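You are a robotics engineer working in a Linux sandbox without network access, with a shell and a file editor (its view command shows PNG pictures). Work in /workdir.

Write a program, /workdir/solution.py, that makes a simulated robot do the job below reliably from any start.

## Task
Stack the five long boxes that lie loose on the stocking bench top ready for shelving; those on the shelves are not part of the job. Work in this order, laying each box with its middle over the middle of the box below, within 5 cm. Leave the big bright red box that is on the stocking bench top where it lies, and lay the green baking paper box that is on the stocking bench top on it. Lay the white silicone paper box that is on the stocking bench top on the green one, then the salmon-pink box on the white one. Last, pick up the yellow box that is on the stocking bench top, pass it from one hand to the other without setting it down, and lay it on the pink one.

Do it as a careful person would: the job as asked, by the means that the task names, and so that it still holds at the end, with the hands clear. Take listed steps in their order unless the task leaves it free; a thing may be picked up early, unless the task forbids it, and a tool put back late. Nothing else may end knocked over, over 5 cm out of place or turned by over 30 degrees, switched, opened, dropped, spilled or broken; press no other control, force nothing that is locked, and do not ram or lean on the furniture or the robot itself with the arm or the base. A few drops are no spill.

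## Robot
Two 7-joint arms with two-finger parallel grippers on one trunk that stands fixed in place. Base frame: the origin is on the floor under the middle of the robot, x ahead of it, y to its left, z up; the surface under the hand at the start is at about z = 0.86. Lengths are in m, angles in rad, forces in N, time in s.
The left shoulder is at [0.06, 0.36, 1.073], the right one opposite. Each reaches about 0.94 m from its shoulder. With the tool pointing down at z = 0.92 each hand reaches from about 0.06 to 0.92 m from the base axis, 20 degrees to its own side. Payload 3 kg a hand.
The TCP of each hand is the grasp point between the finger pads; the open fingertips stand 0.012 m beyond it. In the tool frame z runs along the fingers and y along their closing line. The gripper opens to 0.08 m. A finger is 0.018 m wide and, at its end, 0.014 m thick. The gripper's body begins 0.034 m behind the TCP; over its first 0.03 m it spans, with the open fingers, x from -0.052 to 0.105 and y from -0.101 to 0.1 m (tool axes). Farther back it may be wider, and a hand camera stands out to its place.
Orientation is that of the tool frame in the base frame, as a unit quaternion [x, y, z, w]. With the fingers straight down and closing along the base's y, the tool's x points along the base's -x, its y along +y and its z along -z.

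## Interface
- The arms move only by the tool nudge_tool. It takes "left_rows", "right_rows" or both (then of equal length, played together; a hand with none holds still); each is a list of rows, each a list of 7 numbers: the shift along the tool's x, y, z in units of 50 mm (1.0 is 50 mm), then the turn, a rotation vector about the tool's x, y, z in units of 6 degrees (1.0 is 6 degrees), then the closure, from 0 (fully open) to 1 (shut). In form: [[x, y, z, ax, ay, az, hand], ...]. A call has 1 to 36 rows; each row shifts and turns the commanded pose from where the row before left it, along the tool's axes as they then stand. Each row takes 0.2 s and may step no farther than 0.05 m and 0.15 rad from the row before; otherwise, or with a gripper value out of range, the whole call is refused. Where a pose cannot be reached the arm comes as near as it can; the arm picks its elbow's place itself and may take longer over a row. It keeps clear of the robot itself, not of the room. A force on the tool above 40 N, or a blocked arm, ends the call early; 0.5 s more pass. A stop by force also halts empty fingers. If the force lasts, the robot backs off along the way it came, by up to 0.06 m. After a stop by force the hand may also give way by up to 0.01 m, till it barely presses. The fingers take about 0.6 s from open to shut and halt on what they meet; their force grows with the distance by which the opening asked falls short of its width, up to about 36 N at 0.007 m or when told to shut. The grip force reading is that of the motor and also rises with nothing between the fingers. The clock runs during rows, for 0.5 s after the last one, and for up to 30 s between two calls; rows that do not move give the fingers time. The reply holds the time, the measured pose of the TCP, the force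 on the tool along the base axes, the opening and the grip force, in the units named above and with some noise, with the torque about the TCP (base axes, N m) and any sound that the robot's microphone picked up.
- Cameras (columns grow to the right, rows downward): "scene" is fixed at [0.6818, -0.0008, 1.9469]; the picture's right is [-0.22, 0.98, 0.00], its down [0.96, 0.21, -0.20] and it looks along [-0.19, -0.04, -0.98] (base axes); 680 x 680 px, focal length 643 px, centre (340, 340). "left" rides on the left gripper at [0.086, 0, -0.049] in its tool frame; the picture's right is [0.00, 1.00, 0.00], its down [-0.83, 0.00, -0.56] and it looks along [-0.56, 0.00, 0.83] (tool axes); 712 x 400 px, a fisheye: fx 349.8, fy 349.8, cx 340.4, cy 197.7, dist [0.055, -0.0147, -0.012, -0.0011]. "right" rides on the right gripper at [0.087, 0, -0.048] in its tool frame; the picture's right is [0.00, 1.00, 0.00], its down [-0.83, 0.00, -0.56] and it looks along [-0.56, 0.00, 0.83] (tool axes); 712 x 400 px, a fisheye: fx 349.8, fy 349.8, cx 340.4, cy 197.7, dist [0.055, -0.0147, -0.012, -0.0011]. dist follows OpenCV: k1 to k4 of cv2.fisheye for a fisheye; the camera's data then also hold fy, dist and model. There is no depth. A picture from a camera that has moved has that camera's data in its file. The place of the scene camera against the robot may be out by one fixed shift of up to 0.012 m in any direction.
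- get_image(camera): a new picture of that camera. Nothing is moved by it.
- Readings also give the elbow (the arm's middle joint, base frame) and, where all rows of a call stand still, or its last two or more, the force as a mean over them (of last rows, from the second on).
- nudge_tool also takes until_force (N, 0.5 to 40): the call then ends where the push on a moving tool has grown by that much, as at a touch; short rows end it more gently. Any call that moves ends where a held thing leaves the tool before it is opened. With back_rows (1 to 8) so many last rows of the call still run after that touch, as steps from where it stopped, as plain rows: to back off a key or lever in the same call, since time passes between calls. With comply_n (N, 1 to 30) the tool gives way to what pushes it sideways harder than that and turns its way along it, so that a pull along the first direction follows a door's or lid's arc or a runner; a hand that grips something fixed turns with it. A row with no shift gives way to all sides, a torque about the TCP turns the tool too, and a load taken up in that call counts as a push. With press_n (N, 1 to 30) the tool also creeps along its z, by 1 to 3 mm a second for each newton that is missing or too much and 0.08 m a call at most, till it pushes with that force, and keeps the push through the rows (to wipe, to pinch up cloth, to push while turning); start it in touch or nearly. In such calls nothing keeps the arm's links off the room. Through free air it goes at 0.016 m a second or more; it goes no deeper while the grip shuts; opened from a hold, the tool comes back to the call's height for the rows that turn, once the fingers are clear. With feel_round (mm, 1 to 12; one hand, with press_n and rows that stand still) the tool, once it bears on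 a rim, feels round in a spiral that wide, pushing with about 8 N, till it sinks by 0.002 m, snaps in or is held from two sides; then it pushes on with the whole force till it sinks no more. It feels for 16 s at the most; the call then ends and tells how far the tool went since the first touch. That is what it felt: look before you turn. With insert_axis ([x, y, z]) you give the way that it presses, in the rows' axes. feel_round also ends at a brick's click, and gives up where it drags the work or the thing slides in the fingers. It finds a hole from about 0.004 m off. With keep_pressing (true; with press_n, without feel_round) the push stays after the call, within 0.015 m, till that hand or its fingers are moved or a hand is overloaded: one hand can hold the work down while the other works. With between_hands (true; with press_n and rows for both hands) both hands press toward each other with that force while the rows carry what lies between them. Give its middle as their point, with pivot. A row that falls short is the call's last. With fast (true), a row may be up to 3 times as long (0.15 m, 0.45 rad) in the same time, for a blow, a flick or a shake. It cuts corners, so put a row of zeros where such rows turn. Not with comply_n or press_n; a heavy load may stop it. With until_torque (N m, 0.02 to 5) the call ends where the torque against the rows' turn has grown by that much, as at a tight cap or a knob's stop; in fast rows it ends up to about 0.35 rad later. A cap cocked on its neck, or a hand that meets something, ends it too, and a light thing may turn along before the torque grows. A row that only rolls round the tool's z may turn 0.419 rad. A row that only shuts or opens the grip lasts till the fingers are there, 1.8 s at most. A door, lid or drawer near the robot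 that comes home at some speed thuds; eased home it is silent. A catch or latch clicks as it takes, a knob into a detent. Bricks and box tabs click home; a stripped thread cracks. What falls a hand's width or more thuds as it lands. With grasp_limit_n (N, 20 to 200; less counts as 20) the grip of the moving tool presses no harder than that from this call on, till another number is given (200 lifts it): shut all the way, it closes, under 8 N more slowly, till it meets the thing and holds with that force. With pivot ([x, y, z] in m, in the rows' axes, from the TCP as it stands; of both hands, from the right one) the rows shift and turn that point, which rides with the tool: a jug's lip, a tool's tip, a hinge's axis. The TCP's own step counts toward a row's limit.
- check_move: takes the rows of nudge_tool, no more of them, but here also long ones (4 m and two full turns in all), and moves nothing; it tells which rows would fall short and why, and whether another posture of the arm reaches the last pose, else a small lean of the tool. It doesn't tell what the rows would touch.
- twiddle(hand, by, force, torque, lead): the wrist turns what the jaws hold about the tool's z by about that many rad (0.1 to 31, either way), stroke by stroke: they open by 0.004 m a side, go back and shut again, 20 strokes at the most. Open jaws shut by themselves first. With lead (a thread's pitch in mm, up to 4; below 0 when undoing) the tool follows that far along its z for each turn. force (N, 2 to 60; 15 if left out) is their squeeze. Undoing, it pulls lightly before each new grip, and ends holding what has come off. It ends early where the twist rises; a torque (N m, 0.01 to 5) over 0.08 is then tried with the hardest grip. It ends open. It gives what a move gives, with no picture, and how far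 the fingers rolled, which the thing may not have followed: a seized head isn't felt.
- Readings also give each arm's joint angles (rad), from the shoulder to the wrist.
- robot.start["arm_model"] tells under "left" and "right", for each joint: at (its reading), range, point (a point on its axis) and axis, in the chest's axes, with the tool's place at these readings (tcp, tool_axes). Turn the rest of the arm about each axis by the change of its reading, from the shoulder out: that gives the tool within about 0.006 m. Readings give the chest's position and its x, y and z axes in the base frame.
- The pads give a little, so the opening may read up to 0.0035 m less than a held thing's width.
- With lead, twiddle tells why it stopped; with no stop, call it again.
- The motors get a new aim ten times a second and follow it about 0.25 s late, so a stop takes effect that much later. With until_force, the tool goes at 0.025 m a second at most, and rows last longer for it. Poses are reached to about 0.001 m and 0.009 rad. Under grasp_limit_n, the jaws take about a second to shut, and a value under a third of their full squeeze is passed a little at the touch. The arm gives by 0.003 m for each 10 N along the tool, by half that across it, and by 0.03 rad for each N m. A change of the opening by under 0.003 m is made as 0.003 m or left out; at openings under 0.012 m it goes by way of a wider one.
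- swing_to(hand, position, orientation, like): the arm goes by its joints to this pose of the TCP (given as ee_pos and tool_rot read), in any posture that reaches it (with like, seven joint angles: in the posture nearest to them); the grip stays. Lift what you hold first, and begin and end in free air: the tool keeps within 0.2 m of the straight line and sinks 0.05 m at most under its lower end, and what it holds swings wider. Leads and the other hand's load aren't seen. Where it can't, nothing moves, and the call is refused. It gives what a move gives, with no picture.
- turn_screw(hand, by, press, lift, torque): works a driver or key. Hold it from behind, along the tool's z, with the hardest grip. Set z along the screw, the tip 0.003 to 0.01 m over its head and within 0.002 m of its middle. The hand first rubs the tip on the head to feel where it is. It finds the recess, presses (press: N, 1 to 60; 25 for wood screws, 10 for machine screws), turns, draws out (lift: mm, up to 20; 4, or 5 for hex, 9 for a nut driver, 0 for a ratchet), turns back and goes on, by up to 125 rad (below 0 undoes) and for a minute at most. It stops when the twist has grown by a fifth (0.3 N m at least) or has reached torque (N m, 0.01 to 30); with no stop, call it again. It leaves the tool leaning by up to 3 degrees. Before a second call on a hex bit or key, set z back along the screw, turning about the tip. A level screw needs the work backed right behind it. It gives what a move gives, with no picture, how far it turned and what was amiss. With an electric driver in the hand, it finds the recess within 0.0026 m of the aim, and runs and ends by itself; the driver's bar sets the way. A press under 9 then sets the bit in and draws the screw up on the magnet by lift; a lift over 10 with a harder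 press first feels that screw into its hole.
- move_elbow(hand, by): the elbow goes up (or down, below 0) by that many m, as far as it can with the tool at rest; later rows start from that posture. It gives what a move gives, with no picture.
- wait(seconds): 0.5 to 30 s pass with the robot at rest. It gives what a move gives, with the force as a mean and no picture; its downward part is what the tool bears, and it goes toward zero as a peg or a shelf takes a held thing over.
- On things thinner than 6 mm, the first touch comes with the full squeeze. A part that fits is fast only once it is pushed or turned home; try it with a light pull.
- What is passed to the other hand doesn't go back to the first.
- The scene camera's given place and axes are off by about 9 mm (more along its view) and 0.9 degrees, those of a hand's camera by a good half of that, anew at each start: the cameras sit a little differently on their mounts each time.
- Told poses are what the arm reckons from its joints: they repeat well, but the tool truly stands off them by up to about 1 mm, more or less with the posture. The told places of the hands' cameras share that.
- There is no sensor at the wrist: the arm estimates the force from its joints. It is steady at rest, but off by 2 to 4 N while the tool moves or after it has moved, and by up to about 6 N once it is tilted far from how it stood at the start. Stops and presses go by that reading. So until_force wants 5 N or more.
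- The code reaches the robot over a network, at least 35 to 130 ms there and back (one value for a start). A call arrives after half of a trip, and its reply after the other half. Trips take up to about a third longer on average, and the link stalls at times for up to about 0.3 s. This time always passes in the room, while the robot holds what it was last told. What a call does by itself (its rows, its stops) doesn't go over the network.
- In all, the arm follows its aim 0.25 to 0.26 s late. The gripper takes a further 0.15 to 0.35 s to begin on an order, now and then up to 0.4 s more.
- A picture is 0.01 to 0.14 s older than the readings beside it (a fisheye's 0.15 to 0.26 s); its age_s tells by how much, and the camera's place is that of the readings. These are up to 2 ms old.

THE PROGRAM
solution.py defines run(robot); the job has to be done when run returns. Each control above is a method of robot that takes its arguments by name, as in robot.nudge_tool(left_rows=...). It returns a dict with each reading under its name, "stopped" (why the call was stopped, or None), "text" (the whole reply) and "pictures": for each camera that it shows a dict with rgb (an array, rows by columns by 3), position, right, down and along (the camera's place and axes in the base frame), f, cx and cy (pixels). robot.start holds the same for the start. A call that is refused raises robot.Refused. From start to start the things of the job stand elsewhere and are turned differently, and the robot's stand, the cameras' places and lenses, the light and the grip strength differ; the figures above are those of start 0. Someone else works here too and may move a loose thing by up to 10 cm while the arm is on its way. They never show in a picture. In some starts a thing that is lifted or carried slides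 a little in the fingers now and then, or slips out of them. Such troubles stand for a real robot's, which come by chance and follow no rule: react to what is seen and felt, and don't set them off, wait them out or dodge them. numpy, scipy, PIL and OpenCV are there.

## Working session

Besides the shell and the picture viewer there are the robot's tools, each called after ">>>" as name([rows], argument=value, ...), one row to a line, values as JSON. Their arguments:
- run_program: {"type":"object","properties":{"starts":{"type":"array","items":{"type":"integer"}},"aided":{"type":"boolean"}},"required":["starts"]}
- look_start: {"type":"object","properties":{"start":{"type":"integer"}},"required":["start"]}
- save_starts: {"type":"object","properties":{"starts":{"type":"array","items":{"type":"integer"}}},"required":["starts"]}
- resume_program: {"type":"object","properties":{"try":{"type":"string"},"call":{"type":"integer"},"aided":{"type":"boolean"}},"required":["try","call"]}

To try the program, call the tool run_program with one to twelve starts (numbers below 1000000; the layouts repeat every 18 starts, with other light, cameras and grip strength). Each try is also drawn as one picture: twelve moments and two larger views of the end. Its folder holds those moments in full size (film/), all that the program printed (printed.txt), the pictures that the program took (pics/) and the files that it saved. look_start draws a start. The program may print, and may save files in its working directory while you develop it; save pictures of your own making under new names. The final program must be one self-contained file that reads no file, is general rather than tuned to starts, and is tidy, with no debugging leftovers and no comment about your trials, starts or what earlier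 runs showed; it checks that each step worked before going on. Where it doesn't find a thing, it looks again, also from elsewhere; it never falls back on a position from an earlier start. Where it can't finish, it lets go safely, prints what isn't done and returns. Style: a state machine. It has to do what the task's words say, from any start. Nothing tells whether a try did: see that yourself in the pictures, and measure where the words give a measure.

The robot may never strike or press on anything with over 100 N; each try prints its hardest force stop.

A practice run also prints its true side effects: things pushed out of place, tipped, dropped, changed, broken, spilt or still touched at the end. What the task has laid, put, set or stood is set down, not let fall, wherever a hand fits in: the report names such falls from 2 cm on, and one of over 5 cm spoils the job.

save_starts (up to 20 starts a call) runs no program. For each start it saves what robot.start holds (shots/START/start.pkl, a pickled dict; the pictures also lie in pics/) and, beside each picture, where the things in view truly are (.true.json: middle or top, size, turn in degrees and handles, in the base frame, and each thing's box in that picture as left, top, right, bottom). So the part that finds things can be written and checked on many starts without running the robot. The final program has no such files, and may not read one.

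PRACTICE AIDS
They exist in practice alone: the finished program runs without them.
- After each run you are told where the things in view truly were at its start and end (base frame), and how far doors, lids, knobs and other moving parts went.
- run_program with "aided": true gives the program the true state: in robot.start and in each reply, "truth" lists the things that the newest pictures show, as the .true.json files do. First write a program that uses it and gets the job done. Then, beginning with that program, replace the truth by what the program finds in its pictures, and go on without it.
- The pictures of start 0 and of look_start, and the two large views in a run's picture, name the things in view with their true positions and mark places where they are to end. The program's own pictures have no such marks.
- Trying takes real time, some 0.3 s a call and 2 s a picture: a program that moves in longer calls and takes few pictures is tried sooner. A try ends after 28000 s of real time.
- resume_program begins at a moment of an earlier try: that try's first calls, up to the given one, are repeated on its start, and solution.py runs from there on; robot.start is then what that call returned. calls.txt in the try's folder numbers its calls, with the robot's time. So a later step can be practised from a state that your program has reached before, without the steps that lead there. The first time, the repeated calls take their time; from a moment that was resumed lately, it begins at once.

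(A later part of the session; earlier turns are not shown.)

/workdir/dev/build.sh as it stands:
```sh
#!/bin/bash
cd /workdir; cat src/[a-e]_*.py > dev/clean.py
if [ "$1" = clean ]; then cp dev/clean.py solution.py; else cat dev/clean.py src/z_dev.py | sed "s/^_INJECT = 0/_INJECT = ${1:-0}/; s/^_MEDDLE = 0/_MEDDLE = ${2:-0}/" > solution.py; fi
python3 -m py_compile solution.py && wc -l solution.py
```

```bash
cd /workdir; cat src/c_body.py; 
```

```text
# ---------------------------------------------------------------- the robot's body

FULL_OPENING = 0.08
GRIP_LIMIT = 20    # N; the cartons give way under a harder grip
ARM_LENGTH = 0.719   # from the shoulder to the wrist
WRIST_OFFSET = 0.088  # from the wrist to the tool's z axis
HAND_LENGTH = 0.207  # from there to the TCP
DOWN = np.diag([1.0, -1.0, -1.0])


def other_hand(hand):
    return "left" if hand == "right" else "right"


def shoulder(hand):
    return np.array([0.06, HANDS[hand] * 0.36, 1.073])


def upright_tool(position, yaw):
    return Frame(np.array(position, float), turn(yaw * UP) @ DOWN)


def parking(hand):
    """Out of the scene camera's way, with the hand's camera looking across the bench."""
    return upright_tool([0.37, HANDS[hand] * 0.58, 1.2], HANDS[hand] * 90 * DEG)


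def reach_left(hand, tool):
    """How much farther the arm could stretch."""
    x, y, z = tool.local(shoulder(hand))
    return ARM_LENGTH - np.hypot(np.hypot(x, y) - WRIST_OFFSET, z + HAND_LENGTH)


def within_reach(hand, tool, spare=0.008):
    """The pose, drawn level towards the shoulder as far as need be."""
    for _ in range(3):
        inward = unit((shoulder(hand) - tool.centre) * [1, 1, 0])
        tool = tool.moved(inward * max(0.0, spare - reach_left(hand, tool)))
    return tool


def wrist_twist(hand, tool):
    """The tool's yaw at which the last joint is in the middle of its range, and the turn from it."""
    x, y, _ = tool.centre - shoulder(hand)
    middle = np.arctan2(y, x) + HANDS[hand] * 135 * DEG
    return middle, wrap(tool.yaw - middle)


def hand_points(hand, tool, opening):
    """Points on the undersides of the fingers, the gripper, its camera, the wrist and the forearm."""
    fingers = [[x, side * (opening / 2 + thickness), z] for x, side, (thickness, z) in
               product((-0.01, 0.01), (-1, 1), ((0, 0.012), (0.014, 0.012), (0.02, -0.012), (0.027, -0.03)))]
    body = grid([-0.03, 0.03], np.linspace(-0.102, 0.102, 9), [-0.034])
    fittings = [[x, y, z] for (x, z), y in product(((-0.052, -0.047), (0.07, -0.04), (0.105, -0.04)), (-0.016, 0.016))]
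    wrist = tool.world(WRIST_OFFSET * unit(tool.local(shoulder(hand)) * [1, 1, 0]) - [0, 0, HAND_LENGTH])
    back = unit((shoulder(hand) - wrist) * [1, 1, 0])
    rise = np.clip(0.06 + 2.5 * reach_left(hand, tool), 0.06, 0.45)
    along, aside = np.hsplit(grid(np.arange(-0.05, 0.27, 0.05), [-0.08, -0.04, 0, 0.04, 0.08, 0.12]), 2)
    arm = wrist + along * back + aside * HANDS[hand] * np.cross(UP, back) + (rise * np.maximum(along, 0) - 0.075) * UP
    return np.vstack([tool.world(np.vstack([fingers, body, fittings])), arm])


def clearance(points, boxes):
    """The least distance by which the points pass beside or over the boxes."""
    return min((np.maximum(box.beside(points), box.above(points)).min() for box in boxes), default=1.0)


def joint_frames(model, readings, hand):
    """A point on each joint's axis, and the axis, in the base frame."""
    axes, origin = np.array(readings["chest axes"]).T, np.array(readings["chest position"])
    frames = []
    for angle, rest, point, axis in zip(readings[f"{hand}_joint angles"], model["at"], model["point"], model["axis"]):
        frames.append((origin + axes @ point, axes @ axis))
        axes = axes @ turn((angle - rest) * np.array(axis))
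        origin = frames[-1][0] - axes @ point
    return frames


def pose_numbers(hand, tool):
    """Place, yaw and lean. The yaw is unwrapped so that no straight blend passes the joint's stop."""
    yaw = sum(wrist_twist(hand, tool))
    lean = Rotation.from_matrix(upright_tool(tool.centre, yaw).axes.T @ tool.axes).as_rotvec()
    return np.r_[tool.centre, yaw, lean]


def numbers_pose(numbers):
    return upright_tool(numbers[:3], numbers[3]).shifted([0, 0, 0, *numbers[4:]])


def still_rows(*closures):
    return [[0.0] * 6 + [closure] for closure in closures]


class Arms:
    """The robot's controls, by poses instead of rows."""

    def __init__(self, robot):
        self.robot = robot
        self.readings = robot.start
        self.models = robot.start["arm_model"]
        self.cameras = {name: Camera(name) for name in ("scene", *HANDS)}
        self.aims = {hand: self.tool(hand) for hand in HANDS}
        self.closure = dict.fromkeys(HANDS, 0.0)

    def tool(self, hand):
        return Frame(np.array(self.readings[f"{hand}_ee_pos"]),
                     Rotation.from_quat(self.readings[f"{hand}_tool_rot"]).as_matrix())

    def opening(self, hand):
        return self.readings[f"{hand}_gripper_width"]

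    def holds(self, hand, name):
        return (self.readings[f"{hand}_grasp_force"] > 6
                and abs(self.opening(hand) - SIZES[name][1] + 0.001) < 0.007)

    def look(self, camera):
        return self.view(camera, self.robot.get_image(camera=camera))

    def view(self, camera, reply):
        return View(self.cameras[camera], reply["pictures"][camera], self._balls(camera))

    def _balls(self, camera):
        """Balls (x, y, z, radius) that cover the parts of the robot that the camera may see."""
        balls = []

        def limb(start, end, radius):
            count = int(np.linalg.norm(end - start) / (0.6 * radius)) + 2
            balls.extend([*centre, radius] for centre in np.linspace(start, end, count))

        for hand, side in HANDS.items():
            tool, finger = self.tool(hand), self.opening(hand) / 2 + 0.008
            parts = [([0, y * finger, 0.003], [0, y * (finger + 0.01), -0.035], 0.016) for y in (-1, 1)]
            if hand != camera:
                parts += [([0, -0.08, -0.065], [0, 0.08, -0.065], 0.045),
                          ([-0.035, 0, -0.05], [0.095, 0, -0.055], 0.028),
                          ([0, 0, -0.11], [0, 0, -0.26], 0.062),
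                          ([0, 0, -0.13], [0, side * 0.06, -0.13], 0.05)]
                frames = joint_frames(self.models[hand], self.readings, hand)
                elbow, (wrist, hinge) = frames[3][0], frames[5]
                bulge = -side * 0.075 * hinge
                limb(shoulder(hand), elbow, 0.10)
                limb(elbow, (elbow + wrist) / 2, 0.09)
                limb((elbow + wrist + bulge) / 2, wrist + bulge, 0.075)
                limb(wrist + bulge, wrist, 0.07)
                limb(wrist, tool.world(np.array([0, 0, -HAND_LENGTH])), 0.07)
            for start, end, radius in parts:
                limb(*tool.world(np.array([start, end])), radius)
        return np.array(balls)

    def _nudge(self, rows_by_hand, **options):
        rows = {f"{hand}_rows": rows for hand, rows in rows_by_hand.items()}
        try:
            self.readings = self.robot.nudge_tool(**rows, grasp_limit_n=GRIP_LIMIT, **options)
        except self.robot.Refused as refusal:
            raise Setback(f"a move was refused: {refusal}") from refusal
        return self.readings["stopped"]

    def set_opening(self, hand, opening):
        self.closure[hand] = 1 - opening / FULL_OPENING
        for _ in range(3):
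            self._nudge({hand: still_rows(self.closure[hand], self.closure[hand])})
            if abs(self.opening(hand) - opening) < 0.004 or (not opening and self.readings[f"{hand}_grasp_force"] > 10):
                break

    def swap_grips(self, giver, taker):
        """Shut one hand, and open the other as soon as that is done: a carton is crushed by both grips."""
        self.closure.update({giver: 0.0, taker: 1.0})
        self._nudge({giver: still_rows(1.0, 0.0), taker: still_rows(1.0, 1.0)})

    def follow(self, hand, poses, step=0.045, **options):
        """Move through the poses, starting and ending gently. Returns why it stopped, or None."""
        pose = self.aims[hand]
        numbers = np.array([pose_numbers(hand, each) for each in (pose, *poses)])
        legs = np.diff(numbers, axis=0)
        turning = np.abs(legs[:, 3]) + np.linalg.norm(legs[:, 4:], axis=1)
        spans = np.maximum(np.linalg.norm(legs[:, :3], axis=1) / step, turning / (3 * step)) + 1e-6
        marks = np.r_[0, np.cumsum(spans)]
        count = int(marks[-1]) + 3
        paces = np.minimum(np.minimum(np.arange(1, count + 1), np.arange(count, 0, -1)), 3)
        rows = []
        for mark in np.cumsum(paces) / paces.sum() * marks[-1]:
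            after = numbers_pose(np.array([np.interp(mark, marks, column) for column in numbers.T]))
            change = pose.inverse() @ after
            rotation = Rotation.from_matrix(change.axes).as_rotvec()
            rows.append([*map(float, np.r_[change.centre / 0.05, rotation / (6 * DEG)]), self.closure[hand]])
            pose = after
        rows += still_rows(self.closure[hand])
        for first in range(0, len(rows), 36):
            stopped = self._nudge({hand: rows[first:first + 36]}, **options)
            if stopped:
                break
        on_aim = not stopped and self.tool(hand).near(pose, 0.004, 2 * DEG)
        self.aims[hand] = pose if on_aim else self.tool(hand)
        return stopped

    def move(self, hand, poses, step=0.045):
        """Move through the poses in free air."""
        stopped = self.follow(hand, poses, step)
        if not stopped and not self.tool(hand).near(poses[-1], 0.005, 2 * DEG):
            stopped = self.follow(hand, poses[-1:], step)
        if stopped or not self.tool(hand).near(poses[-1], 0.012, 4 * DEG):
            raise Setback(f"the {hand} hand did not get there: {stopped or 'it fell short'}")

    def ease_to(self, hand, pose):
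        """Move slowly to the pose, stopping at a touch. Returns whether the hand got there."""
        for step in (0.005, 0.002):
            if not self.follow(hand, [pose], step, until_force=9):
                break
        return self.tool(hand).near(pose, 0.005, 3 * DEG)

    def touch_down(self, hand, pose, leeway=0.02):
        """Sink till the hand or its load bears on something. Returns whether that was near the pose."""
        for _ in range(3):
            touched = self.follow(hand, [pose.moved(-0.022 * UP)], 0.003, until_force=6)
            height = self.tool(hand).centre[2] - pose.centre[2]
            if not touched or height < 0.005:
                break
        return bool(touched) and height < leeway
```

```bash
cd /workdir; cat src/d_plan.py
```

```text
# ---------------------------------------------------------------- planning

PASS_TILT = 14 * DEG    # both wrists lean outward, so that the fingers can be close together
PASS_DEPTH = 0.018
GIVER_OFFSET = 0.047    # from the middle of the box; much more, and it tips in the fingers
TAKER_OFFSET = 0.041
PASS_FOOT = BENCH_Z + 0.07
CARRY_FOOT = BENCH_Z + 0.045
CLUTTER_TOP = BENCH_Z + 0.10
LAY_HEIGHT = 0.04       # of a box over its goal, as it comes in from the side
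SIGHT_HEIGHT = 0.15     # of the TCP over its place on a box, for a look at that box
AWKWARD = 4.5           # the cost from which a grip is better avoided


@dataclass(frozen=True)
class Grip:
    """How a hand takes a box from above, with its fingers on the long sides."""
    way: int            # whether the hand's camera lies along the box's axis (1) or against it (-1)
    offset: float       # of the fingers from the box's middle, towards the camera
    depth: float        # of the TCP under the box's top
    opening: float      # of the fingers before they shut
    tilt: float = 0.0   # of the wrist towards the camera
    lean: float = 0.0   # of the wrist across the box; the pads then hold by their edges, so only near the middle

    def tool(self, box):
        axes = turn([self.lean, 0, 0]) @ np.diag([self.way, -self.way, -1]) @ turn([0, -self.tilt, 0])
        return box @ Frame(np.array([self.way * self.offset, 0, box.half[2] - self.depth]), axes)

    def shut(self):
        return replace(self, lean=0.0)

    @property
    def cost(self):
        return (30 * abs(self.offset) + 100 * (0.023 - self.depth) + 60 * (FULL_OPENING - self.opening)
                + 5 * abs(self.tilt) + 14 * abs(self.lean))


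@dataclass(frozen=True)
class Press:
    """How a hand sets its fingertips on a box's top, one behind the other, to draw it over the bench."""
    way: int            # on which side of the box the hand's camera lies
    offset: float       # of the fingers from the box's middle
    tilt: float         # of the wrist towards the camera
    opening: float = FULL_OPENING

    def tool(self, box):
        axes = turn(self.way * 90 * DEG * UP) @ DOWN @ turn([0, -self.tilt, 0])
        fingertip = np.array([0.009, 0, 0.012])
        return box @ Frame(np.array([self.offset, 0, box.half[2]]) - axes @ fingertip, axes)

    @property
    def cost(self):
        return 20 * abs(self.offset) + 2 * self.tilt


def grips(name, giving=False):
    """The ways to take a box, the most secure first."""
    openings = (FULL_OPENING, SIZES[name][1] + 0.012)
    if giving:
        ways = product((1, -1), [GIVER_OFFSET], [PASS_DEPTH], openings, [PASS_TILT])
    else:
        offsets, depths = (0, -0.02, 0.02, -0.03, 0.03, -0.038, 0.038), (0.023, 0.019, 0.015)
        ways = [*product((1, -1), offsets, depths, openings),
                *product((1, -1), offsets, [0.018], openings, (-8 * DEG, 8 * DEG)),
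                *product((1, -1), offsets[:3], depths, openings, [0], np.array([-5, 5, -11, 11]) * DEG)]
    return sorted((Grip(*way) for way in ways), key=lambda grip: grip.cost)


def taker_grip(giver_grip):
    return Grip(-giver_grip.way, TAKER_OFFSET, PASS_DEPTH, FULL_OPENING, PASS_TILT)


@dataclass
class Errand:
    """One box to be taken somewhere."""
    name: str
    hand: str
    grip: object  # a Grip, or a Press
    goal: Box
    cost: float
    stacking: bool = False
    meeting: Box = None  # where it is passed to the other hand, if it is


def cheapest(errands):
    return min((errand for errand in errands if errand.cost < np.inf), key=lambda errand: errand.cost, default=None)


def stack_of(boxes):
    """The boxes that lie as they should, from the bottom up."""
    stack = [boxes["red"]]
    for name in ORDER[1:]:
        if name not in boxes or not stack[-1].bears_squarely(boxes[name]):
            break
        stack.append(boxes[name])
    return stack


def stages(boxes, name):
    """How the other boxes lie now, and after each one is stacked, till it is this box's turn."""
    future, stack = dict(boxes), stack_of(boxes)
    layouts = [apart_from(future, name)]
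    for index in range(len(stack), ORDER.index(name)):
        future[ORDER[index]] = future[ORDER[index - 1]].carrying(ORDER[index])
        layouts.append(apart_from(future, name))
    return layouts


def apart_from(boxes, *names):
    return [box for name, box in boxes.items() if name not in names]


def overhead(hand, tool, boxes, back=0.0):
    """An upright pose well above the tool's and clear of the boxes, for a look from close by."""
    pose = upright_tool(tool.centre + SIGHT_HEIGHT * UP, tool.yaw).shifted([back, 0, 0, 0, 0, 0])
    while clearance(hand_points(hand, within_reach(hand, pose), FULL_OPENING), boxes) < 0.025:
        pose = pose.moved(0.02 * UP)
    return within_reach(hand, pose)


def swept_parts(hand, tool, held):
    """Points of the hand, and of the box in it if there is one.

    The long end of a box that is held off its middle may droop, unless the hand's camera is
    tilted down onto the short end.
    """
    parts = [hand_points(hand, tool, FULL_OPENING)]
    if held:
        points = held.underside()
        may_tip = abs(held.centre[0]) > 0.025 and abs(held.axes[2, 0]) < 0.2
        droop = 0.12 * may_tip * np.maximum(0.0, points[:, :1] * np.sign(held.centre[0]))
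        parts.append(tool.world(points) - droop * UP)
    return parts


class Planner:
    """Chooses the next errand, and the ways that the hands go."""

    def __init__(self, bench):
        self.bench = bench
        self.failed = []   # poses of the tool that did not work out
        self.taker = None  # the hand to which the last box has been passed

    def hands_for(self, box):
        """A box that has been passed stays with its taker."""
        return [self.taker] if self.taker and box.name == ORDER[-1] else list(HANDS)

    def pose_cost(self, hand, tool, opening, obstacles, gap_needed=0.005):
        spare = min(reach_left(hand, tool), reach_left(hand, tool.moved(0.03 * UP)))
        if spare < 0.008 or abs(wrist_twist(hand, tool)[1]) > 140 * DEG:
            return np.inf
        points = hand_points(hand, tool, opening)
        gap = min(clearance(points, obstacles), self.bench.off_carton(points) + 0.003) - gap_needed
        if gap < 0:
            return np.inf
        low = points[points[:, 2] < CLUTTER_TOP]
        return (2 * ramp(gap, 0.012, 0) + ramp(spare, 0.035, 0.008) + 0.15 * self.bench.cluttered(low).sum()
                + 0.3 * abs(wrap(tool.yaw - HANDS[hand] * 90 * DEG))
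                + 2 * sum(tool.near(failed, 0.012, 4 * DEG) for failed in self.failed))

    def take_cost(self, box, obstacles, hands=None, limit=np.inf):
        """The cost of the best grip on the box; infinite if there is none under the limit."""
        best = limit
        for grip, hand in product(grips(box.name), hands or self.hands_for(box)):
            if grip.cost >= best:
                break
            best = min(best, grip.cost + self.pose_cost(hand, grip.tool(box), grip.opening, obstacles))
        return best if best < limit and not any(box.bears(other) for other in obstacles) else np.inf

    def best_end(self, hand, grip, start, goal, obstacles):
        """Which way round the hand lays the box at the goal, and at what cost."""
        yaw = pose_numbers(hand, grip.tool(start))[3]
        options = []
        for end in (goal, goal.reversed()):
            tool = grip.shut().tool(end)
            swing = abs(pose_numbers(hand, tool)[3] - yaw)
            options.append((self.pose_cost(hand, tool, grip.opening, obstacles) + 0.4 * swing, end))
        return min(options, key=lambda option: option[0])

    def carry(self, box, goal, obstacles, hands):
        """The best errand that takes the box to the goal in one hand, or None."""
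        best, best_cost = None, np.inf
        for hand in hands:
            if min(reach_left(hand, upright_tool(end.centre, 0)) for end in (box, goal)) < -0.08:
                continue
            for grip in grips(box.name):
                if grip.cost >= best_cost:
                    break
                cost = grip.cost + self.pose_cost(hand, grip.tool(box), grip.opening, obstacles)
                if cost < best_cost:
                    end_cost, end = self.best_end(hand, grip, box, goal, obstacles)
                    if cost + end_cost < best_cost:
                        best_cost = cost + end_cost
                        best = Errand(box.name, hand, grip, end, best_cost)
        return best

    def meeting_place(self, box, goal, obstacles):
        """A place low over the bare bench where both hands can hold the box, lying along y."""
        grip = Grip(1, GIVER_OFFSET, PASS_DEPTH, FULL_OPENING, PASS_TILT)
        options = []
        for xy in grid(np.arange(0.38, 0.68, 0.03), np.arange(-0.2, 0.36, 0.04)):
            place = Box.flat(box.name, xy, 90 * DEG, PASS_FOOT)
            cost = (np.linalg.norm(xy - box.centre[:2]) + np.linalg.norm(xy - goal.centre[:2]) + abs(xy[1])
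                    + 2 * ramp(self.bench.inland(place.centre), 0.12, 0.02)
                    + ramp(self.bench.room(place.underside()).min(), 0.03, 0)
                    + 2 * ramp(min(other.beside(place.underside()).min() for other in obstacles), 0.10, 0))
            options.append((cost, place))
        for _, place in sorted(options, key=lambda option: option[0]):
            right = taker_grip(grip).tool(place)
            tools = (("left", grip.tool(place)), ("right", right), ("right", right.moved([0, -0.08, 0.1])))
            if clearance(place.underside(), obstacles) > 0.03 and all(
                    self.pose_cost(hand, tool, FULL_OPENING, obstacles, 0.025) < np.inf for hand, tool in tools):
                return place
        return None

    def hand_over(self, box, goal, obstacles):
        """The best errand that takes the box to the goal through both hands, or None."""
        place = self.meeting_place(box, goal, obstacles)
        errands = []
        for hand, grip in product(HANDS, grips(box.name, giving=True) if place else ()):
            meeting = place if grip.way == HANDS[hand] else place.reversed()
            cost = grip.cost + self.pose_cost(hand, grip.tool(box), grip.opening, obstacles)
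            swing = pose_numbers(hand, grip.tool(box))[3] - pose_numbers(hand, grip.tool(meeting))[3]
            end_cost, end = self.best_end(other_hand(hand), taker_grip(grip), meeting, goal, obstacles)
            errands.append(Errand(box.name, hand, grip, end, cost + 0.4 * abs(swing) + end_cost, meeting=meeting))
        return cheapest(errands)

    def stacking(self, box, goal, obstacles):
        """The best errand that lays the box on the stack, or None."""
        if box.name == ORDER[-1] and not self.taker:
            errand = self.hand_over(box, goal, obstacles)
        else:
            errand = self.carry(box, goal, obstacles, self.hands_for(box))
        return errand and replace(errand, stacking=True)

    def free_spots(self, box, obstacles, stack):
        """Places on the bare bench for the box, clear of the stack at its full height; the best first."""
        tower = Box.flat("red", stack.centre, stack.yaw, BENCH_Z + 0.25)
        places = grid(np.arange(0.36, 0.88, 0.02), np.arange(-0.7, 0.5, 0.02), [BENCH_Z])
        spots = []
        for yaw in np.arange(0, 180, 15) * DEG:
            shape = Box.flat(box.name, (0, 0), yaw)
            feet = places[:, None] + shape.underside() * [1, 1, 0]
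            jaws = places[:, None] + grid([-0.03, 0.03], np.linspace(-0.1, 0.1, 5), [0]) @ shape.axes.T
            room = self.bench.room(feet).min(1)
            gap = np.min([other.beside(feet).min(1) for other in obstacles], axis=0)
            head_room = tower.beside(jaws).min(1)
            costs = (np.linalg.norm(places[:, :2] - box.centre[:2], axis=1)
                     + 0.5 * np.linalg.norm(places[:, :2] - stack.centre[:2], axis=1)
                     + 0.15 * abs(wrap(yaw - box.yaw, np.pi)) + 0.1 * abs(wrap(yaw - stack.yaw, np.pi))
                     + 0.15 * (ramp(room, 0.05, 0.015) + ramp(gap, 0.08, 0.035) + ramp(head_room, 0.05, 0.015)
                               + ramp(self.bench.inland(places), 0.12, 0.04)))
            good = (room > 0.015) & (gap > 0.035) & (head_room > 0.015)
            spots += [(cost, place, yaw) for cost, place in zip(costs[good], places[good])]
        spots.sort(key=lambda spot: spot[0])
        return (Box.flat(box.name, place, yaw) for _, place, yaw in spots)

    def set_aside(self, box, boxes, keep_clear=()):
        """An errand that lays the box where it is in no one's way and can be stacked from, or None."""
        obstacles = apart_from(boxes, box.name)
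        pile = [boxes["red"]]
        for name in ORDER[1:ORDER.index(box.name) + 1]:
            pile.append(pile[-1].carrying(name))
        goal = pile.pop()
        movers = [hand for hand in self.hands_for(box) if self.take_cost(box, obstacles, [hand]) < np.inf]
        pickers = [hand for hand in self.hands_for(box) if self.take_cost(goal, pile, [hand]) < np.inf]
        if box.name == ORDER[-1] and not self.taker:
            pickers = [other_hand(hand) for hand in pickers]
        for spot in self.free_spots(box, [*obstacles, *keep_clear], boxes["red"]) if movers and pickers else ():
            if max(self.take_cost(spot, obstacles, movers, 1.0), self.take_cost(spot, obstacles + pile, pickers, 1.0)) < 1:
                errand = self.carry(box, spot, obstacles, movers)
                if errand:
                    return errand
        return None

    def pull_clear(self, box, boxes):
        """An errand that draws a box which lies too close to another to where it can be taken, or None."""
        obstacles = apart_from(boxes, box.name)
        if box.foot > BENCH_Z + 0.008 or box.slope > 3 * DEG or any(box.bears(other) for other in obstacles):
            return None
        presses = [Press(*way) for way in product((1, -1), (0, -0.05, 0.05), np.array([0, 15, 28, 36]) * DEG)]
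        starts = [(press.cost + self.pose_cost(hand, press.tool(box), press.opening, obstacles), hand, press)
                  for hand, press in product(self.hands_for(box), presses)]
        starts = sorted((start for start in starts if start[0] < np.inf), key=lambda start: start[0])[:8]

        def gaps(place):
            return np.array([other.beside(place.underside()).min() for other in obstacles])

        errands, least_gaps = [], np.minimum(gaps(box) - 0.002, 0.01)
        least_room = min(self.bench.room(box.underside()).min() - 0.001, 0.008)
        for heading in np.arange(0, 360, 30) * DEG:
            movers = starts
            for distance in np.arange(0.02, 0.21, 0.02):
                goal = box.shifted([distance * np.cos(heading), distance * np.sin(heading), 0, 0, 0, 0])
                movers = [(cost, hand, press) for cost, hand, press in movers
                          if self.pose_cost(hand, press.tool(goal), press.opening, obstacles) < np.inf]
                if (not movers or (gaps(goal) < least_gaps).any() or self.bench.inland(goal.centre) < 0.045
                        or self.bench.room(goal.underside()).min() < least_room):
                    break
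                cost, hand, press = movers[0]
                errands.append(Errand(box.name, hand, press, goal,
                                      cost + 15 * distance + self.take_cost(goal, obstacles, limit=3.0)))
        return cheapest(errands)

    def free_up(self, box, boxes):
        """An errand after which the box is easier to take, or None."""
        if self.take_cost(box, apart_from(boxes, box.name)) < AWKWARD + 1:
            return self.set_aside(box, boxes) or self.pull_clear(box, boxes)
        return self.pull_clear(box, boxes) or self.set_aside(box, boxes)

    def next_errand(self, boxes):
        """The next box onto the stack; or first, whatever has to be moved for that. None if stuck."""
        stack = stack_of(boxes)
        box = boxes[ORDER[len(stack)]]
        obstacles = apart_from(boxes, box.name)
        loose = [other for other in obstacles if other not in stack]
        on_top = [other for other in loose if any(below.bears(other) for below in (box, *stack))]
        if on_top:
            return self.set_aside(max(on_top, key=lambda other: other.top), boxes)
        for other in loose:
            costs = [self.take_cost(other, layout) for layout in stages(boxes, other.name)]
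            if costs[-1] >= max(AWKWARD, costs[0] + 1) and costs[0] <= min(costs):
                errand = self.free_up(other, boxes)
                if errand:
                    return errand
        errand = self.take_cost(box, obstacles) > AWKWARD + 1 and self.pull_clear(box, boxes)
        errand = errand or self.stacking(box, stack[-1].carrying(box.name), obstacles) or self.free_up(box, boxes)
        if errand:
            return errand
        for other in loose + stack[1:][-1:]:
            rest = {each.name: each for each in apart_from(boxes, other.name)}
            freeing = self.free_up(box, rest)
            errand = freeing and (self.set_aside(other, boxes, [freeing.goal]) or self.pull_clear(other, boxes))
            if errand:
                return errand
        if self.taker:
            self.taker = None
            return self.next_errand(boxes)
        return None

    def risk(self, hand, tool, obstacles, held):
        """The cost of a metre's travel here: by the carton, or where a held box had better not fall."""
        parts = swept_parts(hand, tool, held)
        cost = sum(80 * ramp(self.bench.off_carton(part), 0.035, -0.035) ** 2 for part in parts)
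        if held:
            gap = min((box.beside(parts[1]).min() for box in obstacles), default=1.0)
            cost += ramp(gap, 0.06, 0.0) + 10 * ramp(self.bench.inland(tool.world(held.centre)), 0.06, 0.0)
        return cost

    def route(self, hand, start, goal, obstacles, held=None):
        """Poses from start to goal: straight as seen from above, or bent where that is safer."""
        ends = np.array([pose_numbers(hand, start), pose_numbers(hand, goal)])
        length = np.linalg.norm(ends[1, :2] - ends[0, :2]) + 0.2 * abs(ends[1, 3] - ends[0, 3])
        marks = np.linspace(0, length, int(length / 0.012) + 2)
        best, best_cost = None, np.inf
        for bend in (0.0, 0.06, -0.06, 0.12, 0.18):
            if abs(bend) >= best_cost:
                break
            numbers = np.linspace(*ends, len(marks))
            numbers[:, 0] -= np.sign(bend) * np.minimum(abs(bend), np.minimum(marks, length - marks))
            strides = np.maximum(np.linalg.norm(np.gradient(numbers[:, :2], axis=0), axis=1), marks[1])
            poses = self.lifted(hand, numbers, marks, obstacles, held)
            cost = abs(bend) + strides @ [self.risk(hand, pose, obstacles, held) for pose in poses]
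            if cost < best_cost:
                best, best_cost = poses, cost
        return best + [goal]

    def lifted(self, hand, numbers, marks, obstacles, held):
        """The poses along a way, as high as it takes. A held box goes no higher than that."""
        if held is not None:
            numbers[:, 2] = BENCH_Z
        gap = 0.03 if held is not None else 0.04
        for _ in range(2):
            needed = []
            for pose in (within_reach(hand, numbers_pose(row)) for row in numbers):
                points = np.vstack(swept_parts(hand, pose, held))
                lifts = [0.0, CARRY_FOOT - points[:, 2].min(), *(CLUTTER_TOP - points[self.bench.cluttered(points), 2])]
                for box in obstacles:
                    lifts.extend(LAY_HEIGHT - box.above(points[box.beside(points) < gap]))
                needed.append(pose.centre[2] + max(lifts))
            numbers[:, 2] = np.max(needed - 3 * np.abs(marks[:, None] - marks), axis=1)
        return [within_reach(hand, numbers_pose(row)) for row in numbers]

    def side_step(self, hand, held, start, goal, obstacles):
        """A pose beside the stack, in which the scene camera sees both the stack and the held box.

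        Should the box slip out there, it had best fall where it can be taken again.
        """
        options = []
        for side in (-0.16, -0.145, -0.13, 0.13, 0.145, 0.16):
            place = goal.shifted([0, side, 0, 0, 0, 0]).moved(LAY_HEIGHT * UP)
            tool = place @ held.inverse()
            fallen = Box.flat(place.name, place.centre, place.yaw)
            cost = (np.linalg.norm(place.centre[:2] - start.centre[:2]) - 2 * abs(side)
                    + 0.5 * (goal.local(start.centre)[1] * side < -0.008)
                    + 2 * ramp(self.bench.inland(place.centre), 0.07, 0.01)
                    + 0.3 * ramp(min(box.beside(place.underside()).min() for box in obstacles), 0.02, 0)
                    + 0.08 * min(self.take_cost(fallen, obstacles, limit=5.0), 7.0)
                    + 0.6 * self.bench.cluttered(place.underside()).any()
                    + 3 * ramp(self.bench.off_carton(np.vstack(swept_parts(hand, tool, held))), 0.05, 0.01)
                    + 5 * max(0.0, 0.02 - reach_left(hand, tool)))
            options.append((cost, within_reach(hand, tool, 0.015)))
        return min(options, key=lambda option: option[0])[1]
```

```bash
cd /workdir; cat src/e_job.py
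```

```text
# ---------------------------------------------------------------- the job

MAX_SETBACKS = 30
MAX_STEPS = 500
CARRY_STEP = 0.035   # m in a row, with a box in the hand
PULL_FORCE = 8       # N on a box's top, to draw it over the bench
NEAREST_SIGHT = 0.021  # a hand's camera makes nothing of a face that is closer than this
LOOKOUTS = {"right": ((0.50, -0.50), (0.70, -0.55), (0.50, -0.80), (0.60, -0.20)),
            "left": ((0.50, 0.50), (0.68, 0.50), (0.50, 0.75), (0.60, 0.20))}


class State(Enum):
    SURVEY = auto()   # look over the whole bench
    PLAN = auto()     # choose the next errand
    SIGHT = auto()    # look at the box from close by
    PULL = auto()     # draw it clear of its neighbour
    GRASP = auto()    # take it and lift it
    PASS = auto()     # pass it to the other hand
    AIM = auto()      # bring it beside the stack and look at both
    LAY = auto()      # set it down and let go
    VERIFY = auto()   # see that it lies as it should
    RECOVER = auto()  # get the hands free after a setback
    DONE = auto()
    GIVE_UP = auto()


class Job:
    """The state machine. Each state's method does its step, checks it and names the next state."""

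    def __init__(self, robot):
        self.arms = Arms(robot)
        self.first_views = [self.arms.view(hand, robot.start) for hand in HANDS]
        self.planner = None
        self.boxes = {}         # where the boxes lie, but for a held one
        self.first_places = {}  # where they lay at first
        self.untouched = set()  # the names of those that still lie there
        self.outlines = []      # all that the cameras have seen of them there
        self.errand = None
        self.hand = None        # the hand at work
        self.held = None        # the box in that hand, in the tool's axes
        self.dropped = None     # the name of a box that was last known to be in a hand
        self.doubted = None     # a box's place that the last look before a grasp did not bear out
        self.survey_due = True
        self.setbacks = 0

    def run(self):
        steps = {State.SURVEY: self.survey, State.PLAN: self.plan, State.SIGHT: self.sight,
                 State.PULL: self.pull, State.GRASP: self.grasp, State.PASS: self.pass_over,
                 State.AIM: self.aim, State.LAY: self.lay, State.VERIFY: self.verify,
                 State.RECOVER: self.recover}
        state = State.SURVEY
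        for _ in range(MAX_STEPS):
            try:
                state = steps[state]()
            except Setback as setback:
                print(f"Setback in {state.name.lower()}: {setback}")
                self.setbacks += 1
                state = State.RECOVER if self.setbacks < MAX_SETBACKS else State.GIVE_UP
            if state in (State.DONE, State.GIVE_UP):
                break
        if state is State.DONE:
            print("The five boxes are stacked.")
        else:
            self.give_up()

    # ---- moving

    def travel(self, hand, goal):
        """Take a hand, and the box in it if there is one, to a pose by a clear way."""
        held = self.held if hand == self.hand else None
        start = self.arms.aims[hand]
        if self.planner:
            poses = self.planner.route(hand, start, goal, self.boxes.values(), held)
        else:
            poses = [start.moved(max(0.0, goal.centre[2] - 0.1 - start.centre[2]) * UP), goal]
        self.arms.move(hand, poses, CARRY_STEP if held else 0.045)
        if held:
            self.check_hold()

    def park(self, *hands):
        for hand in hands:
            if not self.arms.tool(hand).near(parking(hand), 0.02, 5 * DEG):
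                self.travel(hand, parking(hand))

    def descend(self, tool, height):
        """Bring the hand at work over the pose, and then straight down to that height above it."""
        hand = self.hand
        if abs(self.arms.opening(hand) - self.errand.grip.opening) > 0.004:
            self.arms.set_opening(hand, self.errand.grip.opening)
        rise = self.arms.aims[hand].centre[2] - tool.centre[2]
        self.arms.move(hand, [within_reach(hand, tool.moved(lift * UP), 0.003) for lift in (rise, height)], 0.03)

    def withdraw(self, hand, opening=FULL_OPENING, outward=0.0):
        """Open the fingers and lift them clear of the box between them."""
        self.arms.set_opening(hand, opening)
        tool = self.arms.aims[hand]
        self.arms.move(hand, [within_reach(hand, tool.moved(0.05 * UP + outward * tool.axes[:, 0]), 0.003)], 0.02)

    def let_go(self, box):
        self.boxes[box.name] = box
        self.held = self.dropped = None
        self.withdraw(self.hand, FULL_OPENING if self.errand.stacking else self.errand.grip.opening)

    def check_hold(self):
        if not self.arms.holds(self.hand, self.held.name):
            raise Setback(f"the {self.held.name} box is no longer in the fingers")

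    def held_box(self):
        return self.arms.tool(self.hand) @ self.held

    # ---- finding the boxes

    def in_the_way(self, name):
        """The boxes that may hide this one."""
        held = [self.held_box()] if self.held and self.held.name != name else []
        return apart_from(self.boxes, name) + held

    def is_covered(self, box):
        return any(box.bears(other) and abs(wrap(box.yaw - other.yaw, np.pi)) < 20 * DEG
                   for other in self.boxes.values())

    def settled(self, found):
        """The fit, made again lying flat unless something props the box up."""
        box, others = found.box, self.in_the_way(found.box.name)
        floors = [BENCH_Z] + [other.top for other in others if other.beside(box.centre) < 0.005]
        floor = min(floors, key=lambda level: abs(level - box.foot))
        sunken = box.corners()[:, 2].min() < BENCH_Z - 0.012
        gaps = [other.beside(box.underside()).min() for other in others]
        gaps.append(self.planner.bench.room(box.underside()).min() if self.planner else 0.0)
        if not sunken and min(gaps) < 0.01 and (abs(floor - box.foot) > 0.016 or box.slope > 3 * DEG):
            return found
        views = [outline.view for outline in found.outlines]
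        return fit(Box.flat(box.name, box.centre, box.yaw, floor), views, LYING, others)

    def find_again(self, view, box, radius=0.13):
        """The fit of a box at or near its known place and at the same height, or None."""
        others = self.in_the_way(box.name)
        aslant = box.slope > 3 * DEG
        found = fit(box, [view], ANYHOW if aslant else LYING, others)
        if aslant:
            return self.settled(found) if found.sides > 30 and found.support > 0.7 else None
        if found.sides > 30 and found.support > 0.88:
            return found
        found, merit = find(view, box, radius, 45 * DEG, LYING, others)
        return found if merit > 0.15 and found.support > 0.65 else None

    def find_anywhere(self, view, name):
        guess = Box.flat(name, (0.6, -0.08), 0.0)
        found, merit = find(view, guess, 0.7, 90 * DEG, LEVEL, self.in_the_way(name))
        return self.settled(found) if merit > 0.2 else None

    def find_close_up(self, view, box):
        """The fit of a box under the hand's camera; aslant or at another height only if that is clear."""
        best = self.find_again(view, box)
        needed = best.support + 0.15 if best else 0.65
        for rise in (0.0, 0.03, 0.06, -0.03):
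            if needed < 1 and box.foot + rise > BENCH_Z - 0.01:
                guess = Box.flat(box.name, box.centre, box.yaw, box.foot + rise)
                free, merit = find(view, guess, 0.13, 45 * DEG, ANYHOW, self.in_the_way(box.name))
                free = merit > 0.15 and self.settled(free)
                if free and free.support > needed:
                    best, needed = free, free.support
        return best

    def looked_twice(self, box):
        """Whether the box was doubted at this place before, and has been sighted there again since."""
        before, self.doubted = self.doubted, box
        return before is not None and before.name == box.name and before.near(box, 0.006, 1.5 * DEG)

    def notice_moves(self, view, skip=None):
        """Follow the boxes that the view shows to have been moved. Returns their names."""
        moved = []
        for name, box in list(self.boxes.items()):
            if name == skip or self.is_covered(box):
                continue
            found = self.find_again(view, box)
            if (found and not found.box.near(box, 0.015, 3 * DEG) and found.ends >= 4 and found.support > 0.8
                    and (view.colour_share(found.box, self.in_the_way(name)) or 0) > 0.6
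                    and self.relocate(view, found.box)):
                moved.append(name)
        return moved

    def relocate(self, view, box, alone=False):
        """Note a box's new place, if it can rest there. Returns whether it can.

        The boxes under it have gone with it, unless the view shows the lowest to have stayed.
        """
        before = self.boxes[box.name]
        beneath = sorted((other for other in self.boxes.values() if other.bears(before) and self.is_covered(other)),
                         key=lambda other: other.foot)
        if beneath:
            carried = [box @ before.inverse() @ other for other in beneath]
            around = [other for other in self.in_the_way(box.name) if other not in beneath] + [box]
            stayed, gone = (fit(pile[0], [view], LYING, around + pile[1:]).support for pile in (beneath, carried))
            if not alone and stayed < gone + 0.1:
                self.boxes.update((other.name, other) for other in carried)
            elif beneath[-1].beside(box.centre) > 0.005:
                return False
        self.boxes[box.name] = box
        self.untouched.discard(box.name)
        return True

    def stack_has_moved(self, scene):
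        """Follow the box that the held one is to lie on. Returns whether it has been moved."""
        below = self.boxes[ORDER[ORDER.index(self.held.name) - 1]]
        if below.name in self.notice_moves(scene):
            return True
        share = scene.colour_share(below, self.in_the_way(below.name))
        if share is not None and share < 0.1 and not self.find_again(scene, below, 0.01):
            raise Setback(f"the {below.name} box is no longer on top of the stack")
        return False

    def recount_stack(self, view, pile):
        """Find the top of what was stacked, and keep the boxes under it. Returns whether it was found."""
        for height in reversed(range(len(pile))):
            guess = pile[height]
            found, merit = find(view, guess, 0.15, 90 * DEG, LYING)
            if merit < 0.15:
                continue
            in_place = found.box.near(guess, 0.015, 3 * DEG) or found.box.reversed().near(guess, 0.015, 3 * DEG)
            on_bench = Box.flat(guess.name, guess.centre, guess.yaw)
            if in_place or not height or merit > find(view, on_bench, 0.3, 90 * DEG, LYING)[1]:
                self.boxes = {box.name: box for box in pile[:height + 1]}
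                loose = guess.name == self.dropped or not height
                if (in_place and not loose) or self.relocate(view, found.box, alone=loose):
                    return True
        return False

    def calibrate(self, views, radius):
        """Fit the cameras' errors and the boxes' first places to each other, with these views added."""
        count = len(self.outlines)
        for view in views:
            seen = dict(self.boxes)
            for _ in range(2):
                fits = []
                for name in sorted(self.untouched):
                    found, merit = find(view, seen[name], radius, 4 * DEG, LEVEL, apart_from(seen, name))
                    if merit > 0.15 and found.support > 0.6 and found.box.near(self.boxes[name], 1.5 * radius, 4 * DEG):
                        seen[name] = found.box
                        fits.append(found)
            self.outlines += [found.outlines[0] for found in fits]
        if len(self.outlines) > count:
            self.first_places, _ = adjust(self.first_places, self.outlines, 2 * LYING, list(self.arms.cameras.values()))
            self.boxes.update((name, self.first_places[name]) for name in self.untouched)

    # ---- seeing a held box

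    def between_fingers(self, box, shift_back=0.0):
        """The box put square and midway between the fingers of the hand at work, in that tool's axes."""
        held = self.arms.tool(self.hand).inverse() @ box.shifted([-shift_back, 0, 0, 0, 0, 0])
        across = np.array([0.0, np.sign(held.axes[1, 1]), 0.0])
        along = unit(held.axes[:, 0] * [1, 0, 1])
        axes = np.column_stack([along, across, np.cross(along, across)])
        return replace(held, centre=held.centre * [1, 0, 1], axes=axes)

    def sense_sag(self):
        """See from the hand at work how far the box has sunk and tipped in its fingers."""
        view, guess = self.arms.look(self.hand), self.held_box()
        found = fit_held(guess, self.arms.tool(self.hand).centre, view)
        distance = found.box.local(view.frame()[0])[2] - guess.half[2]
        if distance > NEAREST_SIGHT and found.support > 0.75 and found.sides >= 12:
            self.held = self.between_fingers(found.box, guess.local(found.box.centre)[0])

    def sense_shift(self, scene):
        """See in the scene how far the box has slid along between the fingers."""
        box = self.held_box()
        others = self.in_the_way(box.name)
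        (match, score), = search(scene, box, 0.13, 0.0, others)
        along, across, _ = box.local(match.centre)
        if score > 0.1 and abs(across) < 0.02:
            found = fit(box.shifted([along, 0, 0, 0, 0, 0]), [scene], LYING * [1, 0.2, 0, 0, 0, 0.2], others)
            if found.ends >= 4 and found.support > 0.6:
                self.held = self.between_fingers(found.box)

    def watch_hold(self):
        """See from the free hand how the box sits in the other. Returns whether it was seen."""
        self.check_hold()
        view = self.arms.look(other_hand(self.hand))
        found = fit(self.held_box(), [view], HELD, reaches=(0.02, 0.01, 0.005, 0.003))
        if found.support > 0.6:
            self.held = self.between_fingers(found.box)
        return found.support > 0.6

    # ---- the states

    def survey(self):
        self.park(*HANDS)
        scene = self.arms.look("scene")
        pile = stack_of(self.boxes) if "red" in self.boxes else []
        if pile and ORDER[len(pile):len(pile) + 1] == (self.dropped,):
            pile.append(pile[-1].carrying(self.dropped))
        if not self.recount_stack(scene, pile) and pile:
            hand = max(HANDS, key=lambda hand: reach_left(hand, upright_tool(pile[-1].centre, 0)))
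            yaw = parking(hand).yaw + wrap(pile[-1].yaw - parking(hand).yaw, np.pi)
            self.travel(hand, overhead(hand, upright_tool(pile[-1].centre + 0.03 * UP, yaw), pile))
            view = self.arms.look(hand)
            self.park(hand)
            if not self.recount_stack(view, pile):
                self.boxes = {}
        self.dropped = None
        for name in ("red", "green", "yellow", "pink", "white"):
            found = None if name in self.boxes else self.find_anywhere(scene, name)
            if found:
                self.boxes[name] = found.box
        if not self.planner and self.boxes:
            self.first_places = {name: Box.flat(name, box.centre, box.yaw) for name, box in self.boxes.items()}
            self.untouched = set(self.boxes)
            self.calibrate([scene, *self.first_views, *map(self.arms.look, HANDS)], 0.06)
            self.planner = Planner(Bench(scene, self.boxes.values()))
        for hand, places in LOOKOUTS.items():
            for xy in places:
                missing = [name for name in ORDER if name not in self.boxes]
                if missing:
                    self.travel(hand, within_reach(hand, upright_tool([*xy, 1.2], parking(hand).yaw)))
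                    view = self.arms.look(hand)
                    for found in filter(None, (self.find_anywhere(view, name) for name in missing)):
                        self.boxes[found.box.name] = found.box
            self.park(hand)
        self.survey_due = False
        return State.PLAN

    def plan(self):
        if self.survey_due:
            return State.SURVEY
        if "red" not in self.boxes or not self.planner:
            raise Setback("the red box is not to be seen")
        height = len(stack_of(self.boxes))
        if height == len(ORDER):
            return State.DONE
        if ORDER[height] not in self.boxes:
            raise Setback(f"the {ORDER[height]} box is not to be seen")
        self.errand = self.planner.next_errand(self.boxes)
        if not self.errand:
            raise Setback(f"there is no way to take the {ORDER[height]} box")
        self.hand = self.errand.hand
        return State.SIGHT

    def sight(self):
        hand, box = self.hand, self.boxes[self.errand.name]
        self.park(other_hand(hand))
        for back in (0.0, -0.08, 0.15):
            self.travel(hand, overhead(hand, self.errand.grip.tool(box), self.boxes.values(), back))
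            view = self.arms.look(hand)
            self.calibrate([view], 0.01)
            found = self.find_close_up(view, self.boxes[box.name])
            if found and found.ends >= 4:
                self.boxes[box.name] = found.box
                self.untouched.discard(box.name)
                if self.notice_moves(view, box.name) or not found.box.near(box, 0.01, 2.5 * DEG):
                    return State.PLAN
                return State.PULL if isinstance(self.errand.grip, Press) else State.GRASP
        raise Setback(f"the {box.name} box is not where it was")

    def pull(self):
        hand, box, goal = self.hand, self.boxes[self.errand.name], self.errand.goal
        tool = self.errand.grip.tool(box)
        self.descend(tool, 0.015)
        if not self.arms.touch_down(hand, tool):
            self.planner.failed.append(tool)
            raise Setback(f"the fingertips did not come to rest on the {box.name} box")
        shift = (goal.centre - box.centre) * [1, 1, 0]
        stopped = self.arms.follow(hand, [self.arms.aims[hand].moved(shift)], 0.006, press_n=PULL_FORCE)
        if stopped:
            raise Setback(f"the {box.name} box would not be drawn aside: {stopped}")
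        self.let_go(box.moved(shift))
        return State.VERIFY

    def grasp(self):
        hand, grip, box = self.hand, self.errand.grip, self.boxes[self.errand.name]
        tool = grip.tool(box)
        self.descend(tool, grip.depth + 0.03)
        found = self.find_close_up(self.arms.look(hand), box)
        in_place = found and found.box.near(box, 0.03, 2.5 * DEG) and abs(box.local(found.box.centre)[1]) < 0.007
        if not in_place and not self.looked_twice(box):
            return State.SIGHT
        if not self.arms.ease_to(hand, tool):
            self.planner.failed.append(tool)
            raise Setback(f"the hand met something on its way down to the {box.name} box")
        self.arms.set_opening(hand, 0.0)
        if not self.arms.holds(hand, box.name):
            raise Setback(f"the fingers did not shut on the {box.name} box")
        expected = grip.shut().tool(box).inverse() @ self.boxes.pop(box.name)
        self.held, self.dropped = expected, box.name
        self.arms.move(hand, [within_reach(hand, tool.moved(0.03 * UP), 0.003)], 0.012)
        self.check_hold()
        scene = self.arms.look("scene")
        self.sense_sag()
        self.sense_shift(scene)
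        self.notice_moves(scene)
        if not self.held.near(expected, 0.03, 6 * DEG) or expected.local(self.held.centre)[2] < -0.014:
            self.arms.touch_down(hand, tool)
            self.let_go(self.held_box())
            raise Setback(f"the {box.name} box sat badly in the fingers")
        return State.PASS if self.errand.meeting else State.AIM if self.errand.stacking else State.LAY

    def pass_over(self):
        giver, taker, name = self.hand, other_hand(self.hand), self.errand.name
        grip, outward = taker_grip(self.errand.grip), np.array([0.0, HANDS[taker], 0.0])
        self.travel(giver, self.errand.meeting @ self.held.inverse())
        self.arms.set_opening(taker, grip.opening)
        self.travel(taker, grip.tool(self.held_box()).moved(0.1 * UP + 0.08 * outward))
        if not self.watch_hold():
            raise Setback(f"the {taker} hand does not see the {name} box in the {giver} one")
        box, giving = self.held_box(), self.arms.tool(giver)
        grip = replace(grip, offset=GIVER_OFFSET + TAKER_OFFSET + grip.way * box.local(giving.centre)[0])
        if grip.offset > TAKER_OFFSET + 0.016:
            raise Setback(f"the {name} box has slid too far to be passed")
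        tool = grip.tool(box)
        self.arms.move(taker, [tool.moved(0.045 * UP + away * outward) for away in (0.04, 0.018)], 0.025)
        self.check_hold()
        if not self.arms.ease_to(taker, tool):
            raise Setback(f"the {taker} hand met something on its way to the {name} box")
        self.arms.set_opening(taker, SIZES[name][1] + 0.009)
        self.check_hold()
        self.arms.swap_grips(giver, taker)
        if not self.arms.holds(taker, name):
            raise Setback(f"the {taker} hand did not get hold of the {name} box")
        self.hand = taker
        self.held = self.between_fingers(box)
        self.withdraw(giver, outward=0.02)
        self.check_hold()
        self.planner.taker = taker
        self.arms.move(giver, [within_reach(giver, giving.moved(0.1 * UP - 0.08 * outward))])
        self.watch_hold()
        self.park(giver)
        self.check_hold()
        return State.AIM

    def aim(self):
        errand = self.errand
        for _ in range(3):
            goal = self.boxes[ORDER[ORDER.index(errand.name) - 1]].carrying(errand.name)
            errand.goal = goal if abs(wrap(goal.yaw - errand.goal.yaw)) < 90 * DEG else goal.reversed()
            self.travel(self.hand, self.planner.side_step(self.hand, self.held, self.held_box(), errand.goal,
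                                                          list(self.boxes.values())))
            scene = self.arms.look("scene")
            self.sense_sag()
            self.sense_shift(scene)
            if not self.stack_has_moved(scene):
                return State.LAY
        raise Setback("the stack does not stay in its place")

    def lay(self):
        hand, goal = self.hand, self.errand.goal
        self.travel(hand, within_reach(hand, (goal @ self.held.inverse()).moved(LAY_HEIGHT * UP), 0.003))
        self.sense_sag()
        tool = goal @ self.held.inverse()
        self.arms.follow(hand, [tool.moved(0.012 * UP)], 0.005, until_force=9)
        self.check_hold()
        at_rest = self.arms.touch_down(hand, tool, 0.035)
        self.check_hold()
        if not at_rest:
            raise Setback(f"the {goal.name} box did not come to rest where it should")
        if self.errand.stacking and self.stack_has_moved(self.arms.look("scene")):
            self.arms.move(hand, [within_reach(hand, tool.moved(LAY_HEIGHT * UP), 0.003)], 0.012)
            return State.AIM
        self.let_go(goal)
        return State.VERIFY

    def verify(self):
        hand, box = self.hand, self.boxes[self.errand.name]
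        self.travel(hand, overhead(hand, upright_tool(box.centre, self.arms.tool(hand).yaw), self.boxes.values()))
        view, others = self.arms.look(hand), self.in_the_way(box.name)
        found = fit(box, [view], LYING, others)
        as_laid = found.support > 0.4 and found.box.near(box, 0.012, 2 * DEG) and (view.colour_share(box, others) or 0) > 0.5
        if found.support > 0.85 or not as_laid:
            found = self.find_close_up(view, box)
            if not found or abs(found.box.foot - box.foot) > 0.012:
                raise Setback(f"the {box.name} box does not lie where it was laid")
            self.boxes[box.name] = found.box
        self.survey_due |= self.errand.stacking and box.name == ORDER[-1]
        return State.PLAN

    def recover(self):
        self.survey_due = True
        self.untouched.clear()
        if self.held and not self.arms.holds(self.hand, self.held.name):
            self.held = None
        for hand in HANDS:
            if not (self.held and hand == self.hand) and self.arms.tool(hand).centre[2] < parking(hand).centre[2] - 0.01:
                self.withdraw(hand, outward=0.02 if self.held else 0.0)
        if not self.held:
            return State.SURVEY
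        self.park(other_hand(self.hand))
        obstacles = list(self.boxes.values())
        for spot in self.planner.free_spots(self.held_box(), obstacles, self.boxes["red"]):
            for goal in sorted((spot, spot.reversed()), key=lambda end: abs(wrap(end.yaw - self.held_box().yaw))):
                if self.planner.pose_cost(self.hand, goal @ self.held.inverse(), FULL_OPENING, obstacles) < 1.5:
                    self.errand = replace(self.errand, goal=goal, stacking=False, meeting=None)
                    return State.LAY
        return State.GIVE_UP

    def give_up(self):
        """Set down what is held, clear the hands and say what is left to do."""
        with suppress(Setback):
            if self.recover() is State.LAY:
                self.lay()
        with suppress(Setback):
            if self.held:
                self.arms.touch_down(self.hand, self.arms.tool(self.hand).moved((BENCH_Z - self.held_box().foot) * UP))
                self.let_go(self.held_box())
        for hand in HANDS:
            with suppress(Setback):
                self.park(hand)
        height = len(stack_of(self.boxes)) if "red" in self.boxes else 1
        print("Not done. Not seen to be stacked:", ", ".join(ORDER[height:]) or "the last look at the stack failed")


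def run(robot):
    Job(robot).run()
```

```bash
cd /workdir; dev/build.sh; grep -n "^_INJECT\|^_MEDDLE" solution.py
```

```text
1811 solution.py
1720:_INJECT = 0
1721:_MEDDLE = 0
```

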